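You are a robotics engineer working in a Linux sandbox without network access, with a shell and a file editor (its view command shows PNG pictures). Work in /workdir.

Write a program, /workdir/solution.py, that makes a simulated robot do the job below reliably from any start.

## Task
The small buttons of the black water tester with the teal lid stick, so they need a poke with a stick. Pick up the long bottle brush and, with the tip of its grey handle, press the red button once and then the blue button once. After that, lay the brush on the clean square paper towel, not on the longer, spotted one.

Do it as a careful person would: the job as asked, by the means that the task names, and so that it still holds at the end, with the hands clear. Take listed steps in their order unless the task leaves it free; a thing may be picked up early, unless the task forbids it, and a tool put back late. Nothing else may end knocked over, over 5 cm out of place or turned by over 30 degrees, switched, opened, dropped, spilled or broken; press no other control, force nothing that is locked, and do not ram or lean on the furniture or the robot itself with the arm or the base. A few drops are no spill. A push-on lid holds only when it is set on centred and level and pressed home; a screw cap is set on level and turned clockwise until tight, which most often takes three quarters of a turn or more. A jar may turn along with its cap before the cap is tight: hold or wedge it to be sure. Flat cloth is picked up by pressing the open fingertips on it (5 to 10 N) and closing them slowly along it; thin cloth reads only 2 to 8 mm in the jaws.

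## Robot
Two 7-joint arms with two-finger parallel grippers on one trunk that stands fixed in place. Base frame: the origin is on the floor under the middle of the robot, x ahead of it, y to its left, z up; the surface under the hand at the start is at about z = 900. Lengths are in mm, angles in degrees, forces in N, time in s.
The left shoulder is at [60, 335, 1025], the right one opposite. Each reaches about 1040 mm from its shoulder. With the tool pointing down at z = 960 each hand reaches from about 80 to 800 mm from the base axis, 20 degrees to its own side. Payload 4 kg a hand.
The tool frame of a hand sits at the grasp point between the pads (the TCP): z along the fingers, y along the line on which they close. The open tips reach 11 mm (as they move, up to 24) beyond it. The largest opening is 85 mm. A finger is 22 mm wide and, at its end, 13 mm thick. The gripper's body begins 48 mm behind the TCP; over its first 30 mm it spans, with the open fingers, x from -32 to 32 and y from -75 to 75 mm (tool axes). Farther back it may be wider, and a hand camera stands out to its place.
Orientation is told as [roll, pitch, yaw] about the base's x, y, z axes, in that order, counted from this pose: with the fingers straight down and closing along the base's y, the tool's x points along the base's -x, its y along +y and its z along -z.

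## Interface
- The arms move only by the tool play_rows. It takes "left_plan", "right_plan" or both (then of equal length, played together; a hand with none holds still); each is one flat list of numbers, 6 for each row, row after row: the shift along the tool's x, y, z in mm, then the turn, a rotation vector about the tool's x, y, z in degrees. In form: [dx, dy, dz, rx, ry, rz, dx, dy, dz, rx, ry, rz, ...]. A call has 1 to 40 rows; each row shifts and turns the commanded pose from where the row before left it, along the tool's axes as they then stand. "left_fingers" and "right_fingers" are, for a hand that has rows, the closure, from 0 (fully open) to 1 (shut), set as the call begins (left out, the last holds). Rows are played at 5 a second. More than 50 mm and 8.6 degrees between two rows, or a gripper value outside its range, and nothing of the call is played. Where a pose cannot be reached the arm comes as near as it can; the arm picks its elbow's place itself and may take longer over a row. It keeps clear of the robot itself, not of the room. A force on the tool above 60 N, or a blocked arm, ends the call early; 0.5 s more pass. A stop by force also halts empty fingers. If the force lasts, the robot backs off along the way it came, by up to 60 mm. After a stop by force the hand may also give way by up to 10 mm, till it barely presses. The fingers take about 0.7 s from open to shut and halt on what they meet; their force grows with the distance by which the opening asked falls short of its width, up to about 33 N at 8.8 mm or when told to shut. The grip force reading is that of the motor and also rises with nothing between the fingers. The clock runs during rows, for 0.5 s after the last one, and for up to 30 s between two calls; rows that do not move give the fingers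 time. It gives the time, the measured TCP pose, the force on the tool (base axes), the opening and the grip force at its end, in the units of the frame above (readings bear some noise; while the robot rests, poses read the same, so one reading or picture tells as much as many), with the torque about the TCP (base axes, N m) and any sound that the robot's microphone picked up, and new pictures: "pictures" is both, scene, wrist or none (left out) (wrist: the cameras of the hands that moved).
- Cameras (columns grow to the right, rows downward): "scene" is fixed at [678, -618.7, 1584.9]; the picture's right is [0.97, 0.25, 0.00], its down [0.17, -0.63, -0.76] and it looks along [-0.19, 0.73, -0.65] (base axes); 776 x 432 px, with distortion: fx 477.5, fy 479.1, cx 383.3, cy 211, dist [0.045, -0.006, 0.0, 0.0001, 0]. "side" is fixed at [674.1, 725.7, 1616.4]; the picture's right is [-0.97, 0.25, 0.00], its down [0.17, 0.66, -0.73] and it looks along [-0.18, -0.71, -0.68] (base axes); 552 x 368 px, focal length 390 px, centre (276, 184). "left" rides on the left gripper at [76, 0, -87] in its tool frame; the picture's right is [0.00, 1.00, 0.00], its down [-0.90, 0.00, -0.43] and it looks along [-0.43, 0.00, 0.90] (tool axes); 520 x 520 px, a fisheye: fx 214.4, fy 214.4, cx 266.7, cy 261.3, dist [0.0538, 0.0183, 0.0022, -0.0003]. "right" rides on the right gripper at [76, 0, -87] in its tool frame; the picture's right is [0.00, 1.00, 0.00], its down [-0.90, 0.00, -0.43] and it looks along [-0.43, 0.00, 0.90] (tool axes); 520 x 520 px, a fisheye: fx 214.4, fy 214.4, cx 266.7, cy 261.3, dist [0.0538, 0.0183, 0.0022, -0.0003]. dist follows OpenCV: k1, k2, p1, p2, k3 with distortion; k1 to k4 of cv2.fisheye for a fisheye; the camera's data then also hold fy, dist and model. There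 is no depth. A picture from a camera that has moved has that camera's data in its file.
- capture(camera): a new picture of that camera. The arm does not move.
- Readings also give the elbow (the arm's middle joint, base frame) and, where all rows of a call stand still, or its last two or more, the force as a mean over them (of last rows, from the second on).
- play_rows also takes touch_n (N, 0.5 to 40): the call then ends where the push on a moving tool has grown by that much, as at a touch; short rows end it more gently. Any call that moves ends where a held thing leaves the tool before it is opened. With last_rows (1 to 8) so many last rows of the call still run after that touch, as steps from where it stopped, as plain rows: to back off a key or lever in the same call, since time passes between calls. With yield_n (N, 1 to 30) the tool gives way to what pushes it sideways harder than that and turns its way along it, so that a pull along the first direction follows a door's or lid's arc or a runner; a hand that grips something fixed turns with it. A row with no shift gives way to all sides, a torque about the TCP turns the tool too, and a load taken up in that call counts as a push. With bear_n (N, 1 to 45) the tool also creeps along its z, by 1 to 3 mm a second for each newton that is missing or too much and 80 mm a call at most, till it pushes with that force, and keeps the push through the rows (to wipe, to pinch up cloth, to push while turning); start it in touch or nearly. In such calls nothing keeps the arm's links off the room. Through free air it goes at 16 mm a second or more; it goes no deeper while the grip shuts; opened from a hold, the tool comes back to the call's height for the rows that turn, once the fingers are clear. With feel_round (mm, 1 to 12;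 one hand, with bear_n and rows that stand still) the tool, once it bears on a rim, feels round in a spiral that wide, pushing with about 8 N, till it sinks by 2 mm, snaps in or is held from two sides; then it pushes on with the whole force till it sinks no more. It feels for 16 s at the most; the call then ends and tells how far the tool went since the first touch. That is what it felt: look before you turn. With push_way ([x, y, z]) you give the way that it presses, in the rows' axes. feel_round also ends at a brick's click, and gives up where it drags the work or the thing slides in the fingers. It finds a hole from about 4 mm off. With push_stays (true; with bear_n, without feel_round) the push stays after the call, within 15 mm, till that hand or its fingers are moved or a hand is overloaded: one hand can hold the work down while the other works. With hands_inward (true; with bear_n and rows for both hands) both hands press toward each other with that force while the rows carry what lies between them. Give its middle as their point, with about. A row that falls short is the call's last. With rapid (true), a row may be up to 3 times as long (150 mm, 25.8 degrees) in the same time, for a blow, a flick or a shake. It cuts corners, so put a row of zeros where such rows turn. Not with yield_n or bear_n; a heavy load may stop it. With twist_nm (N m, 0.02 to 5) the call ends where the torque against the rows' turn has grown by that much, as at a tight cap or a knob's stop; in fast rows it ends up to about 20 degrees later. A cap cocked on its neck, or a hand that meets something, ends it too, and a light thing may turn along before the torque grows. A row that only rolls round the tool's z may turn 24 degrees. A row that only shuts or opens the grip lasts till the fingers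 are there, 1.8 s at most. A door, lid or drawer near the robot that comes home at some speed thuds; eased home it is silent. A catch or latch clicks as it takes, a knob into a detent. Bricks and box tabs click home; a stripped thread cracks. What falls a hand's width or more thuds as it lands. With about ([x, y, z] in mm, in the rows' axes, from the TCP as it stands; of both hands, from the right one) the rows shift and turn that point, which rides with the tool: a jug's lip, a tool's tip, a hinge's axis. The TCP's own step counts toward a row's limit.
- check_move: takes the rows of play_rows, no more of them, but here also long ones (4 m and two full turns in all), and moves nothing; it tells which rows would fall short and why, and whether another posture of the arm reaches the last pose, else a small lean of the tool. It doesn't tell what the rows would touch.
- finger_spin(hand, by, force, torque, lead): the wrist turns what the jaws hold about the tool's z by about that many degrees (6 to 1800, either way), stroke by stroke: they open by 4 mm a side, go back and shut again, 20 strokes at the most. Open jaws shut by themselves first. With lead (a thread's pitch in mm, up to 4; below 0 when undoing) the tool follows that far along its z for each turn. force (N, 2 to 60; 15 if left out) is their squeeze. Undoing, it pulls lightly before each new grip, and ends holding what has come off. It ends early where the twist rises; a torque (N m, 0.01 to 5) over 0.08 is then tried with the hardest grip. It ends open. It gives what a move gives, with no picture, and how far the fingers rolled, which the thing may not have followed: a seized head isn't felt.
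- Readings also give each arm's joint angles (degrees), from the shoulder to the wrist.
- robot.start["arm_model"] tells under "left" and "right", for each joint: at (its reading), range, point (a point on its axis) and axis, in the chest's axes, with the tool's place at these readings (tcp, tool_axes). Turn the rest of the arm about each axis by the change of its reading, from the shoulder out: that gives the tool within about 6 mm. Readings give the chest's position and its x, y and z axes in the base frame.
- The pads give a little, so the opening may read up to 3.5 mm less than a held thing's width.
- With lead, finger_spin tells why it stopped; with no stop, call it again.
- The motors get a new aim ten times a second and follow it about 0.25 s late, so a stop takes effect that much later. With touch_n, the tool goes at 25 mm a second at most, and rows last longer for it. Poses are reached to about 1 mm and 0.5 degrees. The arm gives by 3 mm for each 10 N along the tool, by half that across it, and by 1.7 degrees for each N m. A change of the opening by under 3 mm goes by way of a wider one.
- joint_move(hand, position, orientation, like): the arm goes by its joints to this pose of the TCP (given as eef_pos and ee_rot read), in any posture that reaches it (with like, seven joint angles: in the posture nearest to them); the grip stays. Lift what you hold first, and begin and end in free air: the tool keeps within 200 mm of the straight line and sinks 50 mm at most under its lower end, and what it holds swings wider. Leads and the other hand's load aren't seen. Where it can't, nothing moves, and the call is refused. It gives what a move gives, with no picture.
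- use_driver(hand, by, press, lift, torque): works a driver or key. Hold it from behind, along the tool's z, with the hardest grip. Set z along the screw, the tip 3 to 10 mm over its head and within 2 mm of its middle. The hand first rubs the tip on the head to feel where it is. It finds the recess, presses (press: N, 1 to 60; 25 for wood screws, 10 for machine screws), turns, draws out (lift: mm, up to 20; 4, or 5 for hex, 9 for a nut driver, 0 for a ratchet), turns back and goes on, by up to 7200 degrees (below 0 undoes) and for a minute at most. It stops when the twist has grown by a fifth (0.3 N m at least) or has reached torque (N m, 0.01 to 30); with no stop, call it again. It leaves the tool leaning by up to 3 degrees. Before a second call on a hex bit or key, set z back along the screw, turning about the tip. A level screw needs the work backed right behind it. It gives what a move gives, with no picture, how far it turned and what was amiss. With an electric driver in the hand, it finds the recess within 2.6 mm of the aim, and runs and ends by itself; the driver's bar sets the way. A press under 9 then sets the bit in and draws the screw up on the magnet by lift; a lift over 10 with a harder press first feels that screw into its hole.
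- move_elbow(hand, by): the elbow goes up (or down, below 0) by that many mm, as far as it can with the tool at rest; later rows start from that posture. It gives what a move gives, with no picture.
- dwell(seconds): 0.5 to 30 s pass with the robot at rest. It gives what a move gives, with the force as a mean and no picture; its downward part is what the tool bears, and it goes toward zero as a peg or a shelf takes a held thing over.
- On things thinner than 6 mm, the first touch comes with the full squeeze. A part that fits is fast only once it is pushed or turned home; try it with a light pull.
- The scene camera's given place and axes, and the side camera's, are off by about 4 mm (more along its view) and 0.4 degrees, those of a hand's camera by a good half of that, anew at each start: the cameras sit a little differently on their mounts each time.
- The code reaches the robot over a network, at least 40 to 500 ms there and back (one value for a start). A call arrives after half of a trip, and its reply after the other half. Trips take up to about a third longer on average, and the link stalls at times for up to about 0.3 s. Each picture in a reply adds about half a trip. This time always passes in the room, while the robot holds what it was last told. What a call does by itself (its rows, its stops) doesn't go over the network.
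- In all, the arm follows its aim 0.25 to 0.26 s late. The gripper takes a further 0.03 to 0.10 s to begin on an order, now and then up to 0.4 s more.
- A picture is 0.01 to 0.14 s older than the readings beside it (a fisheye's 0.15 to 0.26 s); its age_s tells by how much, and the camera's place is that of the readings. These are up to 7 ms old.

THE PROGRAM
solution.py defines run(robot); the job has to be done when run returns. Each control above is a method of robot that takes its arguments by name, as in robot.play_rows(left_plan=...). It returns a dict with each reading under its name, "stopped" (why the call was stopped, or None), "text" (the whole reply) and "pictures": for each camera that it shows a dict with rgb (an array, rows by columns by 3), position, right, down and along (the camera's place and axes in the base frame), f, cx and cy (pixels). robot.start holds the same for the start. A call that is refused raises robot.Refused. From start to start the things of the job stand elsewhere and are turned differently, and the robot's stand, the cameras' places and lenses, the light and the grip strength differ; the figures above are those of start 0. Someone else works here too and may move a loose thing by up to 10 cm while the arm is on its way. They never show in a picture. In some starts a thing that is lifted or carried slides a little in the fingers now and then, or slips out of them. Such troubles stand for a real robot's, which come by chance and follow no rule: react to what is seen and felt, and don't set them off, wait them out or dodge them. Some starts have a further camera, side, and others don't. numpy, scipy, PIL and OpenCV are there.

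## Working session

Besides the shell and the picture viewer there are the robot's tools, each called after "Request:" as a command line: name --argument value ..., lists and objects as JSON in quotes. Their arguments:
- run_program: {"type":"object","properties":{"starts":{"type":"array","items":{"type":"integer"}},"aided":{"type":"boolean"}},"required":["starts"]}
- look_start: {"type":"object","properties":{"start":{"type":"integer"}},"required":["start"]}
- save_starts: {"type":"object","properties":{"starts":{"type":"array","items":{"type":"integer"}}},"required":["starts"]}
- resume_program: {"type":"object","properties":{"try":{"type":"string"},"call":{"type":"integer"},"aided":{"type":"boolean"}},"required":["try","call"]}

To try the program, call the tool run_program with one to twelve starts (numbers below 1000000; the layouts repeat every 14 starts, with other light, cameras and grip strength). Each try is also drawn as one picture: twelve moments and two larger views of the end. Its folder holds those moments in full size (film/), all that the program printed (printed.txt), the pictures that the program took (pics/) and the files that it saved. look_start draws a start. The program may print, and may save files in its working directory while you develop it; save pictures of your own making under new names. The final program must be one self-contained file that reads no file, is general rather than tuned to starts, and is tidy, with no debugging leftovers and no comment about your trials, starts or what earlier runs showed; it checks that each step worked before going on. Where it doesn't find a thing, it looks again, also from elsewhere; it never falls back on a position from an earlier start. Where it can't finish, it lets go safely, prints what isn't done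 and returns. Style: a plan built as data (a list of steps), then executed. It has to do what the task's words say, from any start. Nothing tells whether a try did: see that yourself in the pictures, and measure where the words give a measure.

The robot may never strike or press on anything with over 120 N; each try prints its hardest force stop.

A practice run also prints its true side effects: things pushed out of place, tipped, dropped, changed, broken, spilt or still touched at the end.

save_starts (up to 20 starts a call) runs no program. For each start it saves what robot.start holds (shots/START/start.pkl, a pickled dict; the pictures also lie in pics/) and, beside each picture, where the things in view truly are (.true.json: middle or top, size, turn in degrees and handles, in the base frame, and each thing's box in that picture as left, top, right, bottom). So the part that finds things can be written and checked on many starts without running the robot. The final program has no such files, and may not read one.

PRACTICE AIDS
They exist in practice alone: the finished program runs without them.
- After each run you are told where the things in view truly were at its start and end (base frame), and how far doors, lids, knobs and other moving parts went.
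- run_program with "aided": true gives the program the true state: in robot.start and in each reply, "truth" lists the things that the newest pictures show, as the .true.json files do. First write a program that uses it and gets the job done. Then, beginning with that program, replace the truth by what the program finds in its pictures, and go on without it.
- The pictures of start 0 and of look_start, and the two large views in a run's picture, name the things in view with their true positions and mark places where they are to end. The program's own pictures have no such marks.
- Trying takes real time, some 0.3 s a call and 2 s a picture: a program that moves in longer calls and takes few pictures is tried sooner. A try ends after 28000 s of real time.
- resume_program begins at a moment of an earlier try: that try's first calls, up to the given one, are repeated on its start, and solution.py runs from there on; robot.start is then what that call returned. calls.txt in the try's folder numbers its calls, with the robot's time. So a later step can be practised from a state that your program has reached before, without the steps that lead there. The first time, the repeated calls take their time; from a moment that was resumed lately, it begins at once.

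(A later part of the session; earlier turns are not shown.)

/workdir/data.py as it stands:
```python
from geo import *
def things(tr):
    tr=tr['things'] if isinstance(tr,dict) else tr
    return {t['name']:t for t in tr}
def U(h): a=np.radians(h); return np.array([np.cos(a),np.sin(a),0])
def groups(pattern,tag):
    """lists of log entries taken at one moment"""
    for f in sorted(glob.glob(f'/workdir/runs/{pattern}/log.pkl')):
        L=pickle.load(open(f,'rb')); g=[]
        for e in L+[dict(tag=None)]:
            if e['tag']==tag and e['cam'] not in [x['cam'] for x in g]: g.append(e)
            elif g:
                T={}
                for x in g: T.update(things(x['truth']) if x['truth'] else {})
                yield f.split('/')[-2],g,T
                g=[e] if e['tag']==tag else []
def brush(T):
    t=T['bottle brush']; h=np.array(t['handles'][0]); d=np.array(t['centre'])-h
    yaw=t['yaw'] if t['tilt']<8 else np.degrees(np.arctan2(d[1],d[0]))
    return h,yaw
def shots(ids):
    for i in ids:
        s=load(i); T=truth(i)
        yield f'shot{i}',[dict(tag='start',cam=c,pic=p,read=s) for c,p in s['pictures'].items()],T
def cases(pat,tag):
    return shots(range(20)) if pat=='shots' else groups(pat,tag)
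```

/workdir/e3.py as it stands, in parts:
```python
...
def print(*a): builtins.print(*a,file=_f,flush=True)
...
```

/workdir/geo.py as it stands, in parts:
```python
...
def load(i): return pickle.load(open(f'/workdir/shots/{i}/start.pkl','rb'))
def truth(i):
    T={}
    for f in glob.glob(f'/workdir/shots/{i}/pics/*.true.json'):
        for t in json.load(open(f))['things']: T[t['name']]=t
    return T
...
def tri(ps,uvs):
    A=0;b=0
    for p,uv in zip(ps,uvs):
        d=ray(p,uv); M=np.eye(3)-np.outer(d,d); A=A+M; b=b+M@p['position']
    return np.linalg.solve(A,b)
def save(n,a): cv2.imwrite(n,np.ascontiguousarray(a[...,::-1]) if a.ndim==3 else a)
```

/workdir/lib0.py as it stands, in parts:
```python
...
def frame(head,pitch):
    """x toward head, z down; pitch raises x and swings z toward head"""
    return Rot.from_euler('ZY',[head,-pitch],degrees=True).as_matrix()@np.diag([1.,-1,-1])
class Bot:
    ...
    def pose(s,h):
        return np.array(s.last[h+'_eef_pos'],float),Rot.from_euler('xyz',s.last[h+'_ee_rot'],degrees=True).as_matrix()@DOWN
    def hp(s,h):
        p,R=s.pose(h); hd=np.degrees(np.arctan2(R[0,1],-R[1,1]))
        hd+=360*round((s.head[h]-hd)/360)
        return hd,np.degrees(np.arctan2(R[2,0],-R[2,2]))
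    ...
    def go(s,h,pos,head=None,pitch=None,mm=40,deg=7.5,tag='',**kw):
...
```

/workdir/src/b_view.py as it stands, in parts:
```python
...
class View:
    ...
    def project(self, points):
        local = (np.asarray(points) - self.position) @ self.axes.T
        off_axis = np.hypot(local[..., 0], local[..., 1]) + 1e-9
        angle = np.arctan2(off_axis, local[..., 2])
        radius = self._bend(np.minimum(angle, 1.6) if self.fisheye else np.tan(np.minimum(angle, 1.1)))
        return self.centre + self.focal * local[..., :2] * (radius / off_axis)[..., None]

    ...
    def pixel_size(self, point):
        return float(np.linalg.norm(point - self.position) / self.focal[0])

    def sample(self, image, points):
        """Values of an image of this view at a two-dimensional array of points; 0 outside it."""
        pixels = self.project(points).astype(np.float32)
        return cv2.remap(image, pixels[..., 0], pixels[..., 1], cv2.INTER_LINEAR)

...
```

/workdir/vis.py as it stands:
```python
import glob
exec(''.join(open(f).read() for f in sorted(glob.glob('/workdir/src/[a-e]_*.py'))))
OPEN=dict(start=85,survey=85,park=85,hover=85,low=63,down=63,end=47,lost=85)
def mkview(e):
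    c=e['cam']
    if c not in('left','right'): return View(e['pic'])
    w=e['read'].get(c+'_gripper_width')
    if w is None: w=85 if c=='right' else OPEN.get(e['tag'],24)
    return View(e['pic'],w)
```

```bash
cd /workdir && tail -14 runs/015_start4/calls.txt; tail -8 runs/014_start4/calls.txt; ls runs/015_start4/pics | tail -12; python - <<'EOF'
import cv2,glob,numpy as np
fs=sorted(glob.glob('/workdir/runs/015_start4/pics/*right.png'))[-8:]
cv2.imwrite('/workdir/z.png',np.vstack([np.hstack([cv2.imread(f)[20:330,100:400] for f in fs[k:k+4]]) for k in(0,4)]))
EOF
```

```text
215 269.7 s capture
216 271.1 s play_rows
217 273.1 s play_rows
218 274.2 s play_rows
219 274.4 s capture
220 275.8 s play_rows
221 278.1 s play_rows
222 279.2 s play_rows
223 279.4 s capture
224 280.9 s play_rows
225 282.9 s play_rows
226 284.0 s play_rows
227 284.2 s capture
228 285.6 s play_rows
220 277.2 s play_rows
221 279.6 s play_rows
222 280.7 s play_rows
223 280.9 s capture
224 282.3 s play_rows
225 284.3 s play_rows
226 285.6 s play_rows
227 285.8 s capture
241_right.json
241_right.png
245_right.json
245_right.png
250_right.json
250_right.png
254_right.json
254_right.png
258_right.json
258_right.png
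263_right.json
263_right.png
```

View /workdir/z.png

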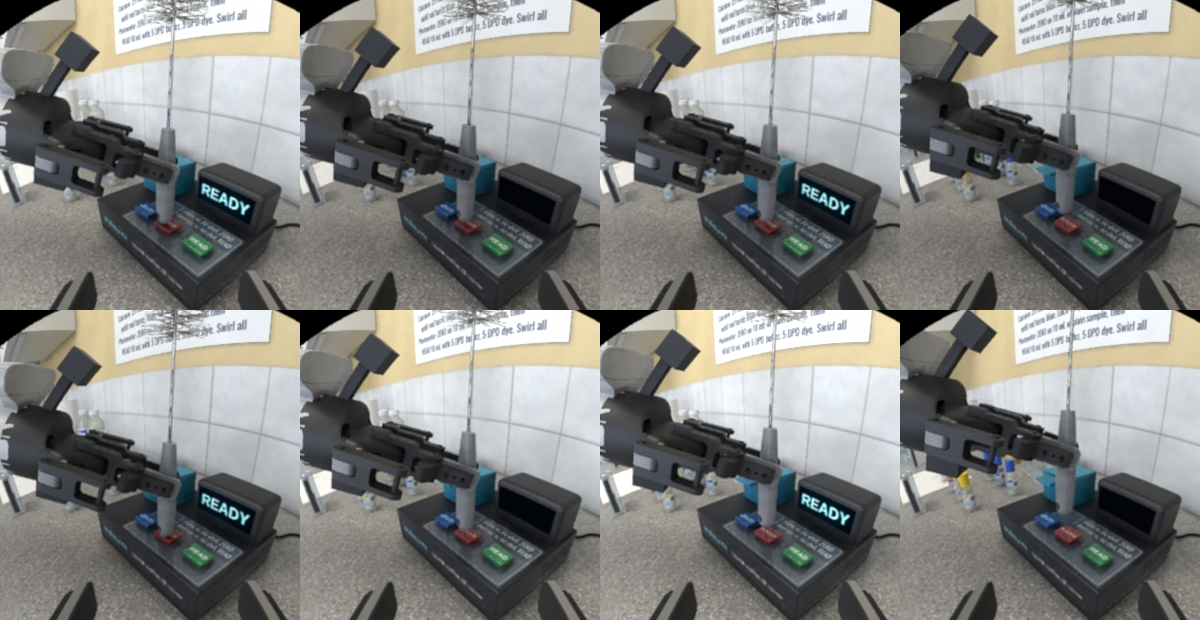

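```bash
cd /workdir && cat > t9.py <<'EOF'
from data import *
from vis import *
# display text centroid by triangulation: right 'off' view and scene/side/left 'towel' views
for run in ('004_start10','004_start11','004_start12','004_start3','004_start8'):
    L=pickle.load(open(f'runs/{run}/log.pkl','rb')); ps=[];uv=[]
    T={}
    for e in L: T.update(things(e['truth']) if e['truth'] else {})
    red=np.array(T['power button']['handles'][0])
    last=[e for e in L if e['tag']=='off'][-1:]+[e for e in L if e['tag'] in('towel','overtowel')]
    for e in last:
        v=mkview(e); a=v.rgb.astype(int); m=(a[...,1]>170)&(a[...,2]>170)&(a[...,0]<a[...,1]-35)
        c=v.project(red+[80,-20,25]); r,cc=np.nonzero(m); k=np.hypot(cc-c[0],r-c[1])<45/v.pixel_size(red)
        if k.sum()>15: ps.append(e['pic']); uv.append([cc[k].mean(),r[k].mean()])
    print(run,len(ps),(tri(ps,uv)-red).round(1) if len(ps)>1 else None, {k:(np.array(T[k]['centre'])-red).astype(int).tolist() for k in('spare sample bottle','tablet tub') if k in T})
    v=mkview(last[0]); Y,Z=np.meshgrid(np.arange(60,-100,-.4),np.arange(70,-20,-.4)); 
    if run=='004_start10': save('z.png',np.hstack([v.sample(v.rgb,red+np.stack([np.full_like(Y,x),Y,Z],-1)) for x in(70,78,86)]))
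for i in range(14):
    T=truth(i); 
    if 'power button' in T:
        red=np.array(T['power button']['handles'][0]); print(i,red,{k[:12]:(np.array(T[k]['centre'])-red).astype(int).tolist()[:2] for k in('spare sample bottle','tablet tub','pool thermometer','bottle brush') if k in T}, T['bottle brush']['yaw'])
EOF
python t9.py
```

```text
004_start10 3 [ 88.2 -16.   10.1] {'spare sample bottle': [83, -325, -5], 'tablet tub': [-57, -335, -39]}
004_start11 4 [ 72.7 -23.6  20.1] {'spare sample bottle': [70, -325, -5], 'tablet tub': [-70, -335, -39]}
004_start12 3 [ 77.  -23.1  17.8] {'spare sample bottle': [-47, -325, -5], 'tablet tub': [-187, -335, -39]}
004_start3 3 [ 79.9 -18.5  17.1] {'spare sample bottle': [20, -386, -5], 'tablet tub': [-120, -396, -39]}
004_start8 3 [ 82.7 -13.1  10.3] {'spare sample bottle': [20, -283, -5], 'tablet tub': [-120, -293, -39]}
0 [830. 105. 969.] {'bottle brush': [-337, -220]} 119.0
1 [830. 105. 969.] {'tablet tub': [-57, -335], 'pool thermom': [-37, -205], 'bottle brush': [-340, 58]} 175.0
2 [880.  55. 969.] {'bottle brush': [-312, -172]} 83.0
3 [830.  55. 969.] {'bottle brush': [-241, 85]} -159.0
4 [780. 155. 969.] {'tablet tub': [-55, -335], 'pool thermom': [-35, -205], 'bottle brush': [-295, -213]} 115.0
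5 [780. 155. 969.] {'spare sample': [20, -279], 'tablet tub': [-120, -289], 'pool thermom': [-100, -159], 'bottle brush': [-325, 10]} 28.0
6 [830. 105. 969.] {'tablet tub': [-146, -335], 'pool thermom': [-126, -205], 'bottle brush': [-311, 78]} -21.0
7 [830.  55. 969.] {'tablet tub': [-120, -363], 'pool thermom': [-100, -233], 'bottle brush': [-287, 78]} 173.0
8 [880. 105. 969.] {'bottle brush': [-310, 80]} 11.0
9 [780. 105. 969.] {'tablet tub': [-163, -335], 'pool thermom': [-143, -205], 'bottle brush': [-311, -163]} 102.0
10 [780.  55. 969.] {'pool thermom': [-37, -205], 'bottle brush': [-370, -43]} -84.0
11 [830.  55. 969.] {'tablet tub': [-70, -335], 'pool thermom': [-50, -205], 'bottle brush': [-312, -148]} -162.0
12 [880.  55. 969.] {'bottle brush': [-228, 1]} -7.0
13 [830. 105. 969.] {'tablet tub': [-120, -373], 'pool thermom': [-100, -243], 'bottle brush': [-247, -109]} -168.0
```

View /workdir/z.png

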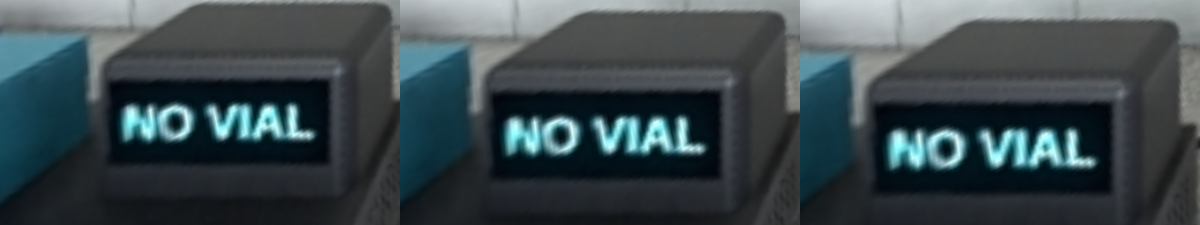

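```bash
cd /workdir && cat > e9h.py <<'EOF'
def project(p,P):
    d=np.asarray(P,float)-p['position']; x,y,z=d@np.asarray(p['right']),d@np.asarray(p['down']),d@np.asarray(p['along']); k=p['dist']
    r=np.hypot(x,y)+1e-9; t=np.arctan2(r,z); t2=t*t; s=t*(1+t2*(k[0]+t2*(k[1]+t2*(k[2]+t2*k[3]))))/r
    return np.stack([p['cx']+p['f']*x*s,p['cy']+p.get('fy',p['f'])*y*s],-1).astype(np.float32)
class X:
    def __init__(s,robot,H):
        s.r=robot; b=s.b=Bot(robot); b.rep=lambda *a:None; b.last=robot.dwell(seconds=.5); b.head={'left':-40,'right':50}
        s.T=things(robot.capture(camera='right')); s.B=np.array(s.T['power button']['handles'][0]); s.H=H
        b.go('left',b.pose('left')[0]+[0,0,30]); b.go('right',s.B+[-70,-160,70],58,75); s.lit(); s.to(40); s.lit(); s.to(30); s.s=s.lit(); print(b.last['left_joint angles'])
    def lit(s):
        r=s.r.capture(camera='right'); p=r['pictures']['right']; s.T=things(r)
        Y,Z=np.meshgrid(np.arange(10,-60,-1.),np.arange(5,27,1.)); uv=project(p,s.B+np.stack([Y*0+78,Y,Z],-1))
        t=s.T['bottle brush']; h=np.array(t['handles'][0]); u=np.array(t['centre'])-h; u/=np.linalg.norm(u); q,R=s.b.pose('left'); s.tip=R.T@(h-52*u-q); s.ax=R.T@u
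        return int((cv2.remap(p['rgb'],uv[...,0],uv[...,1],1)[...,1]>130).sum()>60)
    def to(s,h):
        pit=90+np.degrees(np.arctan2(s.ax[2],s.ax[0])); s.R=frame(s.H,pit)
        s.play([float(v) for v in np.ravel(s.b.rows('left',s.B+[0,0,h]-s.R@s.tip,s.H,pit,25,6))]+[0.]*12)
    def rows(s,v,n): return [float(x) for x in list(s.R.T@np.array(v,float)/n)+[0,0,0]]*n
    def play(s,r,**kw): s.b.last=s.r.play_rows(left_plan=r,**kw)
    def n(s): return (s.b.last.get('heard') or '').count('click')
    def cycle(s,h,mode):
        s.to(h); c0=s.n(); down,kw=mode()
        s.play(down,**kw); c1=s.n(); F=s.b.last['left_force'][2]
        s.play(s.rows([0,0,20],2)); c2=s.n(); v=s.lit(); ok=v!=s.s; s.s=v
        return (('.' if ok else 'D') if (c0,c1,c2)==(0,1,0) else f"[{c0}{c1}{c2}{'t' if ok else 'n'}]"),F
    def scan(s,modes,n):
        res={k:[] for k in modes}
        try:
            for i in range(n):
                for k,(h,mode) in modes.items(): res[k].append(s.cycle(h,mode))
        finally:
            for k,r in res.items(): print(k,''.join(a for a,_ in r),np.percentile([f for _,f in r],[0,50,100]))
            print(s.b.last['left_joint angles'],s.b.hp('left'))
EOF
cat > e13.py <<'EOF'
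def run(robot):
    x=X(robot,-10)
    x.scan({'slow':(4,lambda:(x.rows([0,0,-11],5)+[0.]*6,{})),
            'bear8':(5,lambda:([0.]*6*8,dict(bear_n=8,push_way=[float(v) for v in x.R.T@[0,0,-1]]))),
            'touch':(5,lambda:(x.rows([0,0,-25],5)+x.rows([0,0,10],1),dict(touch_n=4,last_rows=1))),
            'fast':(14,lambda:(x.rows([0,0,-24],1)+[0.]*12,{}))},24)
EOF
cat lib0.py e9h.py e13.py > solution.py
```

```text
(no output)
```

Request:
resume_program --try "004_start4" --call 37 --aided true

```text
start 4: the program crashed; ended at 292 s after 198 calls; force stops 0; side effects: bottle brush is still touched; picture: runs/016_start4/film.png
truly, at the start (base frame, mm): bottle brush middle [485.0, -58.0, 932.0], turned 115.0 degrees; power button middle [780.0, 155.0, 966.0], slid to -0.0 (shut 0.0, open 3.0); zero button middle [780.0, 198.0, 966.0], slid to -0.0 (shut 0.0, open 3.0); spare paper towel middle [450.0, 450.0, 900.0]; chlorine tablet middle [697.0, -180.0, 911.0], turned -90.0 degrees; pool thermometer middle [745.0, -50.0, 907.0], turned -70.0 degrees; chlorine tablet middle [725.0, -152.0, 911.0], turned -90.0 degrees; tablet tub middle [725.0, -180.0, 930.0], turned -90.0 degrees; read button middle [780.0, 105.0, 966.0], slid to -0.0 (shut 0.0, open 3.0); chlorine tablet middle [725.0, -208.0, 911.0], turned -90.0 degrees; chlorine tablet middle [753.0, -180.0, 911.0], turned -90.0 degrees; chlorine comparator middle [628.0, 554.0, 947.0], turned -96.0 degrees; top right test bench drawer middle [651.0, -63.0, 769.0], slid to 0.0 (shut 0.0, open 655.0)
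truly, at the end (base frame, mm): bottle brush middle [777.0, 142.0, 1197.0], turned 14.0 degrees; power button middle [780.0, 155.0, 966.0], slid to -0.0 (shut 0.0, open 3.0); zero button middle [780.0, 198.0, 966.0], slid to -0.0 (shut 0.0, open 3.0); spare paper towel middle [450.0, 450.0, 900.0]; read button middle [780.0, 105.0, 966.0], slid to -0.0 (shut 0.0, open 3.0); pool thermometer middle [745.0, -50.0, 907.0], turned -70.0 degrees; photometer lid middle [851.0, 240.0, 991.0], turned to -0.0 degrees (shut 0.0, open 88.0); photometer middle [830.0, 180.0, 957.0], turned -90.0 degrees; chlorine tablet middle [725.0, -152.0, 911.0], turned -90.0 degrees; tablet tub middle [725.0, -180.0, 930.0], turned -90.0 degrees; chlorine tablet middle [697.0, -180.0, 911.0], turned -90.0 degrees; chlorine tablet middle [753.0, -180.0, 911.0], turned -90.0 degrees; spare sample bottle cap middle [865.0, -170.0, 1023.0], turned -84.0 degrees; chlorine tablet middle [725.0, -208.0, 911.0], turned -90.0 degrees; spare sample bottle middle [865.0, -170.0, 964.0], turned -84.0 degrees; yellow dropper cap middle [740.0, 440.0, 971.0], turned -85.0 degrees
truly, parts that move: power button slides from 0 (shut) to 3 (open) mm: -0 at the start, -0 to 3 on the way, -0 at the end; zero button slides from 0 (shut) to 3 (open) mm: -0 at the start, -0 to -0 on the way, -0 at the end; read button slides from 0 (shut) to 3 (open) mm: -0 at the start, -0 to -0 on the way, -0 at the end; top right test bench drawer slides from 0 (shut) to 655 (open) mm: 0 at the start, 0 to 0 on the way, 0 at the end; photometer lid turns from 0 (shut) to 88 (open) degrees: -0 at the start, -0 to -0 on the way, -0 at the end
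[-22.6, 47.6, -67.9, 97.5, -57.0, -43.8, 84.3]
slow ............ [2.7  4.95 8.5 ]
bear8 .D....D..... [4.1  7.05 8.3 ]
touch ...........D [-1.7 -0.6  0.3]
fast ........... [ 6.3  8.  23.6]
[-16.0, 39.2, -51.6, 102.3, -37.7, -40.3, 56.1] (np.float64(-9.94108907268159), np.float64(74.4057862043391))
Traceback (most recent call last):
  File "solution.py", line 95, in run
    x.scan({'slow':(4,lambda:(x.rows([0,0,-11],5)+[0.]*6,{})),
    ~~~~~~^^^^^^^^^^^^^^^^^^^^^^^^^^^^^^^^^^^^^^^^^^^^^^^^^^^^
  File "solution.py", line 89, in scan
    for k,(h,mode) in modes.items(): res[k].append(s.cycle(h,mode))
                                                   ~~~~~~~^^^^^^^^
  File "solution.py", line 81, in cycle
    s.to(h); c0=s.n(); down,kw=mode()
    ~~~~^^^
  File "solution.py", line 76, in to
    s.play([float(v) for v in np.ravel(s.b.rows('left',s.B+[0,0,h]-s.R@s.tip,s.H,pit,25,6))]+[0.]*12)
    ~~~~~~^^^^^^^^^^^^^^^^^^^^^^^^^^^^^^^^^^^^^^^^^^^^^^^^^^^^^^^^^^^^^^^^^^^^^^^^^^^^^^^^^^^^^^^^^^^
  File "solution.py", line 78, in play
    def play(s,r,**kw): s.b.last=s.r.play_rows(left_plan=r,**kw)
                                 ~~~~~~~~~~~~~^^^^^^^^^^^^^^^^^^
Refused: row 1 steps farther than a row can; nothing moved
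```

```bash
cd /workdir && cat > e13.py <<'EOF'
def run(robot):
    x=X(robot,-10)
    x.scan({'slow':(4,lambda:(x.rows([0,0,-11],5)+[0.]*6,{})),
            'mid':(5,lambda:(x.rows([0,0,-14],1)+[0.]*12,{})),
            'fast':(14,lambda:(x.rows([0,0,-24],1)+[0.]*12,{}))},40)
EOF
cat lib0.py e9h.py e13.py > solution.py
```

```text
(no output)
```

Request:
resume_program --try "004_start4" --call 37 --aided true

```text
start 4: the program ran to its end; ended at 583 s after 489 calls; force stops 0; side effects: bottle brush is still touched; picture: runs/017_start4/film.png
truly, at the start (base frame, mm): bottle brush middle [485.0, -58.0, 932.0], turned 115.0 degrees; power button middle [780.0, 155.0, 966.0], slid to -0.0 (shut 0.0, open 3.0); zero button middle [780.0, 198.0, 966.0], slid to -0.0 (shut 0.0, open 3.0); spare paper towel middle [450.0, 450.0, 900.0]; chlorine tablet middle [697.0, -180.0, 911.0], turned -90.0 degrees; pool thermometer middle [745.0, -50.0, 907.0], turned -70.0 degrees; chlorine tablet middle [725.0, -152.0, 911.0], turned -90.0 degrees; tablet tub middle [725.0, -180.0, 930.0], turned -90.0 degrees; read button middle [780.0, 105.0, 966.0], slid to -0.0 (shut 0.0, open 3.0); chlorine tablet middle [725.0, -208.0, 911.0], turned -90.0 degrees; chlorine tablet middle [753.0, -180.0, 911.0], turned -90.0 degrees; chlorine comparator middle [628.0, 554.0, 947.0], turned -96.0 degrees; top right test bench drawer middle [651.0, -63.0, 769.0], slid to 0.0 (shut 0.0, open 655.0)
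truly, at the end (base frame, mm): bottle brush middle [778.0, 143.0, 1144.0], turned 46.0 degrees; power button middle [780.0, 155.0, 966.0], slid to -0.0 (shut 0.0, open 3.0); zero button middle [780.0, 198.0, 966.0], slid to -0.0 (shut 0.0, open 3.0); spare paper towel middle [450.0, 450.0, 900.0]; read button middle [780.0, 105.0, 966.0], slid to -0.0 (shut 0.0, open 3.0); photometer middle [830.0, 180.0, 957.0], turned -90.0 degrees; photometer lid middle [851.0, 240.0, 991.0], turned to -0.0 degrees (shut 0.0, open 88.0); pool thermometer middle [745.0, -50.0, 907.0], turned -70.0 degrees; chlorine tablet middle [725.0, -152.0, 911.0], turned -90.0 degrees; tablet tub middle [725.0, -180.0, 930.0], turned -90.0 degrees; chlorine tablet middle [697.0, -180.0, 911.0], turned -90.0 degrees; chlorine tablet middle [753.0, -180.0, 911.0], turned -90.0 degrees; spare sample bottle cap middle [865.0, -170.0, 1023.0], turned -84.0 degrees; chlorine tablet middle [725.0, -208.0, 911.0], turned -90.0 degrees; spare sample bottle middle [865.0, -170.0, 964.0], turned -84.0 degrees; blue dropper cap middle [850.0, 440.0, 971.0], turned -94.0 degrees
truly, parts that move: power button slides from 0 (shut) to 3 (open) mm: -0 at the start, -0 to 3 on the way, -0 at the end; zero button slides from 0 (shut) to 3 (open) mm: -0 at the start, -0 to -0 on the way, -0 at the end; read button slides from 0 (shut) to 3 (open) mm: -0 at the start, -0 to -0 on the way, -0 at the end; top right test bench drawer slides from 0 (shut) to 655 (open) mm: 0 at the start, 0 to 0 on the way, 0 at the end; photometer lid turns from 0 (shut) to 88 (open) degrees: -0 at the start, -0 to -0 on the way, -0 at the end
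[-22.5, 47.8, -68.3, 97.5, -57.2, -44.6, 85.0]
slow ...................D.................... [3.5 4.7 6.5]
mid .......D................................ [4.7  6.15 8.2 ]
fast ....................................[020n]... [6.1  7.45 9.1 ]
[-21.6, 64.8, -65.3, 110.3, -7.9, -70.6, 58.3] (np.float64(-10.10005147771746), np.float64(88.700007917327))
```

```bash
cd /workdir && cat > e13.py <<'EOF'
def run(robot):
    x=X(robot,-10)
    x.scan({'slow':(4,lambda:(x.rows([0,0,-11],5)+[0.]*6,{})),
            'mid':(5,lambda:(x.rows([0,0,-14],1)+[0.]*12,{}))},40)
EOF
cat lib0.py e9h.py e13.py > solution.py; grep -E "near left" runs/004_start12/dev.txt | cut -c1-60; sed -n 40,52p runs/004_start12/calls.txt
```

```text
[66.8] near left err=0.8 hp=[-40.   69.2] w=23.9 q=[-14  58 
[77.5] near left err=1.4 hp=[-40.   69.3] w=23.9 q=[-19  58 
40 61.5 s capture
41 63.8 s play_rows
42 64.8 s play_rows
43 65.0 s capture
44 65.5 s capture
45 66.8 s play_rows
46 67.1 s capture
47 71.2 s play_rows
48 71.5 s capture
49 73.0 s play_rows
50 73.3 s capture
51 74.6 s play_rows
52 75.5 s play_rows
```

Request:
resume_program --try "004_start13" --call 45 --aided true

```text
start 13: the program ran to its end; ended at 391 s after 329 calls; force stops 0; side effects: bottle brush is still touched; picture: runs/018_start13/film.png
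truly, at the start (base frame, mm): bottle brush middle [583.0, -4.0, 932.0], turned -168.0 degrees; power button middle [830.0, 105.0, 966.0], slid to -0.0 (shut 0.0, open 3.0); zero button middle [830.0, 148.0, 966.0], slid to -0.0 (shut 0.0, open 3.0); spare paper towel middle [500.0, 400.0, 900.0]; pool thermometer middle [730.0, -138.0, 907.0], turned -70.0 degrees; chlorine tablet middle [682.0, -268.0, 911.0], turned -90.0 degrees; chlorine tablet middle [710.0, -240.0, 911.0], turned -90.0 degrees; tablet tub middle [710.0, -268.0, 930.0], turned -90.0 degrees; chlorine tablet middle [710.0, -296.0, 911.0], turned -90.0 degrees; chlorine tablet middle [738.0, -268.0, 911.0], turned -90.0 degrees; read button middle [830.0, 55.0, 966.0], slid to -0.0 (shut 0.0, open 3.0); top right test bench drawer middle [701.0, -113.0, 769.0], slid to 0.0 (shut 0.0, open 655.0); spare sample bottle cap middle [850.0, -258.0, 1023.0], turned -84.0 degrees; chlorine comparator middle [678.0, 504.0, 947.0], turned -96.0 degrees
truly, at the end (base frame, mm): bottle brush middle [829.0, 102.0, 1146.0], turned -6.0 degrees; power button middle [830.0, 105.0, 966.0], slid to -0.0 (shut 0.0, open 3.0); zero button middle [830.0, 148.0, 966.0], slid to -0.0 (shut 0.0, open 3.0); spare paper towel middle [500.0, 400.0, 900.0]; read button middle [830.0, 55.0, 966.0], slid to -0.0 (shut 0.0, open 3.0); photometer middle [880.0, 130.0, 957.0], turned -90.0 degrees; photometer lid middle [901.0, 190.0, 991.0], turned to -0.0 degrees (shut 0.0, open 88.0); pool thermometer middle [730.0, -138.0, 907.0], turned -70.0 degrees; spare sample bottle cap middle [850.0, -258.0, 1023.0], turned -84.0 degrees; chlorine tablet middle [710.0, -240.0, 911.0], turned -90.0 degrees; spare sample bottle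 middle [850.0, -258.0, 964.0], turned -84.0 degrees; tablet tub middle [710.0, -268.0, 930.0], turned -90.0 degrees; chlorine tablet middle [682.0, -268.0, 911.0], turned -90.0 degrees; yellow dropper cap middle [790.0, 390.0, 971.0], turned -85.0 degrees; blue dropper cap middle [900.0, 390.0, 971.0], turned -94.0 degrees; dpd dye dropper middle [790.0, 390.0, 940.0], turned -85.0 degrees
truly, parts that move: power button slides from 0 (shut) to 3 (open) mm: -0 at the start, -0 to 3 on the way, -0 at the end; zero button slides from 0 (shut) to 3 (open) mm: -0 at the start, -0 to -0 on the way, -0 at the end; read button slides from 0 (shut) to 3 (open) mm: -0 at the start, -0 to -0 on the way, -0 at the end; top right test bench drawer slides from 0 (shut) to 655 (open) mm: 0 at the start, 0 to 0 on the way, 0 at the end; photometer lid turns from 0 (shut) to 88 (open) degrees: -0 at the start, -0 to -0 on the way, -0 at the end
[36.0, 37.0, 26.5, 86.6, -153.3, 5.9, 137.4]
slow ..................D........D..........D. [2.6 3.9 5.9]
mid ........................................ [3.9  5.35 7.5 ]
[53.2, 51.3, 56.1, 97.7, -165.5, 33.4, 128.4] (np.float64(-9.92690562982108), np.float64(77.30226456554382))
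```

```bash
cd /workdir && cat >> e9h.py <<'EOF'
    def swing(s,d,n,radius=None):
        p,R=s.b.pose('left'); tip=p+R@s.tip; v=tip-[60,335,1025]; v[2]=0; L=np.linalg.norm(v); ax=np.cross([0,0,1],v)/L
        w=ax*d/n/(radius or L); shift=np.array([0,0,-d/n])+np.cross(w,p-tip)
        return [float(x) for x in np.r_[R.T@shift,np.degrees(R.T@w)]]*n
EOF
cat > e13.py <<'EOF'
def run(robot):
    x=X(robot,-40)
    for f in (lambda:x.rows([0,0,-20],4),lambda:x.swing(20,4),lambda:x.swing(20,4,550)):
        x.to(30); q=np.array(x.b.last['left_joint angles']); x.play(f()+[0.]*12); print((np.array(x.b.last['left_joint angles'])-q).round(1))
    x.scan({'slow':(4,lambda:(x.rows([0,0,-11],5)+[0.]*6,{})),
            'slow-rot':(4,lambda:(x.swing(11,5)+[0.]*6,{})),
            'slow-rot550':(4,lambda:(x.swing(11,5,550)+[0.]*6,{}))},36)
EOF
cat lib0.py e9h.py e13.py > solution.py
```

```text
(no output)
```

Request:
resume_program --try "004_start13" --call 45 --aided true

```text
start 13: the program ran to its end; ended at 542 s after 447 calls; force stops 0; side effects: bottle brush is still touched; picture: runs/019_start13/film.png
truly, at the start (base frame, mm): bottle brush middle [583.0, -4.0, 932.0], turned -168.0 degrees; power button middle [830.0, 105.0, 966.0], slid to -0.0 (shut 0.0, open 3.0); zero button middle [830.0, 148.0, 966.0], slid to -0.0 (shut 0.0, open 3.0); spare paper towel middle [500.0, 400.0, 900.0]; pool thermometer middle [730.0, -138.0, 907.0], turned -70.0 degrees; chlorine tablet middle [682.0, -268.0, 911.0], turned -90.0 degrees; chlorine tablet middle [710.0, -240.0, 911.0], turned -90.0 degrees; tablet tub middle [710.0, -268.0, 930.0], turned -90.0 degrees; chlorine tablet middle [710.0, -296.0, 911.0], turned -90.0 degrees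; chlorine tablet middle [738.0, -268.0, 911.0], turned -90.0 degrees; read button middle [830.0, 55.0, 966.0], slid to -0.0 (shut 0.0, open 3.0); top right test bench drawer middle [701.0, -113.0, 769.0], slid to 0.0 (shut 0.0, open 655.0); spare sample bottle cap middle [850.0, -258.0, 1023.0], turned -84.0 degrees; chlorine comparator middle [678.0, 504.0, 947.0], turned -96.0 degrees
truly, at the end (base frame, mm): bottle brush middle [833.0, 103.0, 1148.0], turned -33.0 degrees; power button middle [830.0, 105.0, 966.0], slid to -0.0 (shut 0.0, open 3.0); zero button middle [830.0, 148.0, 966.0], slid to -0.0 (shut 0.0, open 3.0); spare paper towel middle [500.0, 400.0, 900.0]; read button middle [830.0, 55.0, 966.0], slid to -0.0 (shut 0.0, open 3.0); photometer lid middle [901.0, 190.0, 991.0], turned to -0.0 degrees (shut 0.0, open 88.0); photometer middle [880.0, 130.0, 957.0], turned -90.0 degrees; pool thermometer middle [730.0, -138.0, 907.0], turned -70.0 degrees; spare sample bottle cap middle [850.0, -258.0, 1023.0], turned -84.0 degrees; chlorine tablet middle [710.0, -240.0, 911.0], turned -90.0 degrees; spare sample bottle middle [850.0, -258.0, 964.0], turned -84.0 degrees; tablet tub middle [710.0, -268.0, 930.0], turned -90.0 degrees; chlorine tablet middle [682.0, -268.0, 911.0], turned -90.0 degrees; yellow dropper cap middle [790.0, 390.0, 971.0], turned -85.0 degrees; blue dropper cap middle [900.0, 390.0, 971.0], turned -94.0 degrees; dpd dye dropper middle [790.0, 390.0, 940.0], turned -85.0 degrees
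truly, parts that move: power button slides from 0 (shut) to 3 (open) mm: -0 at the start, -0 to 3 on the way, -0 at the end; zero button slides from 0 (shut) to 3 (open) mm: -0 at the start, -0 to -0 on the way, -0 at the end; read button slides from 0 (shut) to 3 (open) mm: -0 at the start, -0 to -0 on the way, -0 at the end; top right test bench drawer slides from 0 (shut) to 655 (open) mm: 0 at the start, 0 to 0 on the way, 0 at the end; photometer lid turns from 0 (shut) to 88 (open) degrees: -0 at the start, -0 to -0 on the way, -0 at the end
[-5.0, 40.9, -16.3, 77.6, -75.7, 24.1, 99.8]
[-1.4  1.7 -2.7  1.4 -3.7 -2.   5.9]
[ 0.3  1.6  0.1 -0.1  0.3 -0.4  0. ]
[ 1.1  1.4  1.6 -0.9  2.   0.6 -3. ]
slow .........................D.....D.D.. [2.9 3.7 5.4]
slow-rot ....D..DD....D......D........D...... [1.5 3.8 5.6]
slow-rot550 D..............D........D...D.D..... [2.4 3.9 5.8]
[-16.0, 47.1, -36.8, 79.4, -71.2, 13.8, 106.5] (np.float64(-39.90878578752701), np.float64(66.5038612648891))
```

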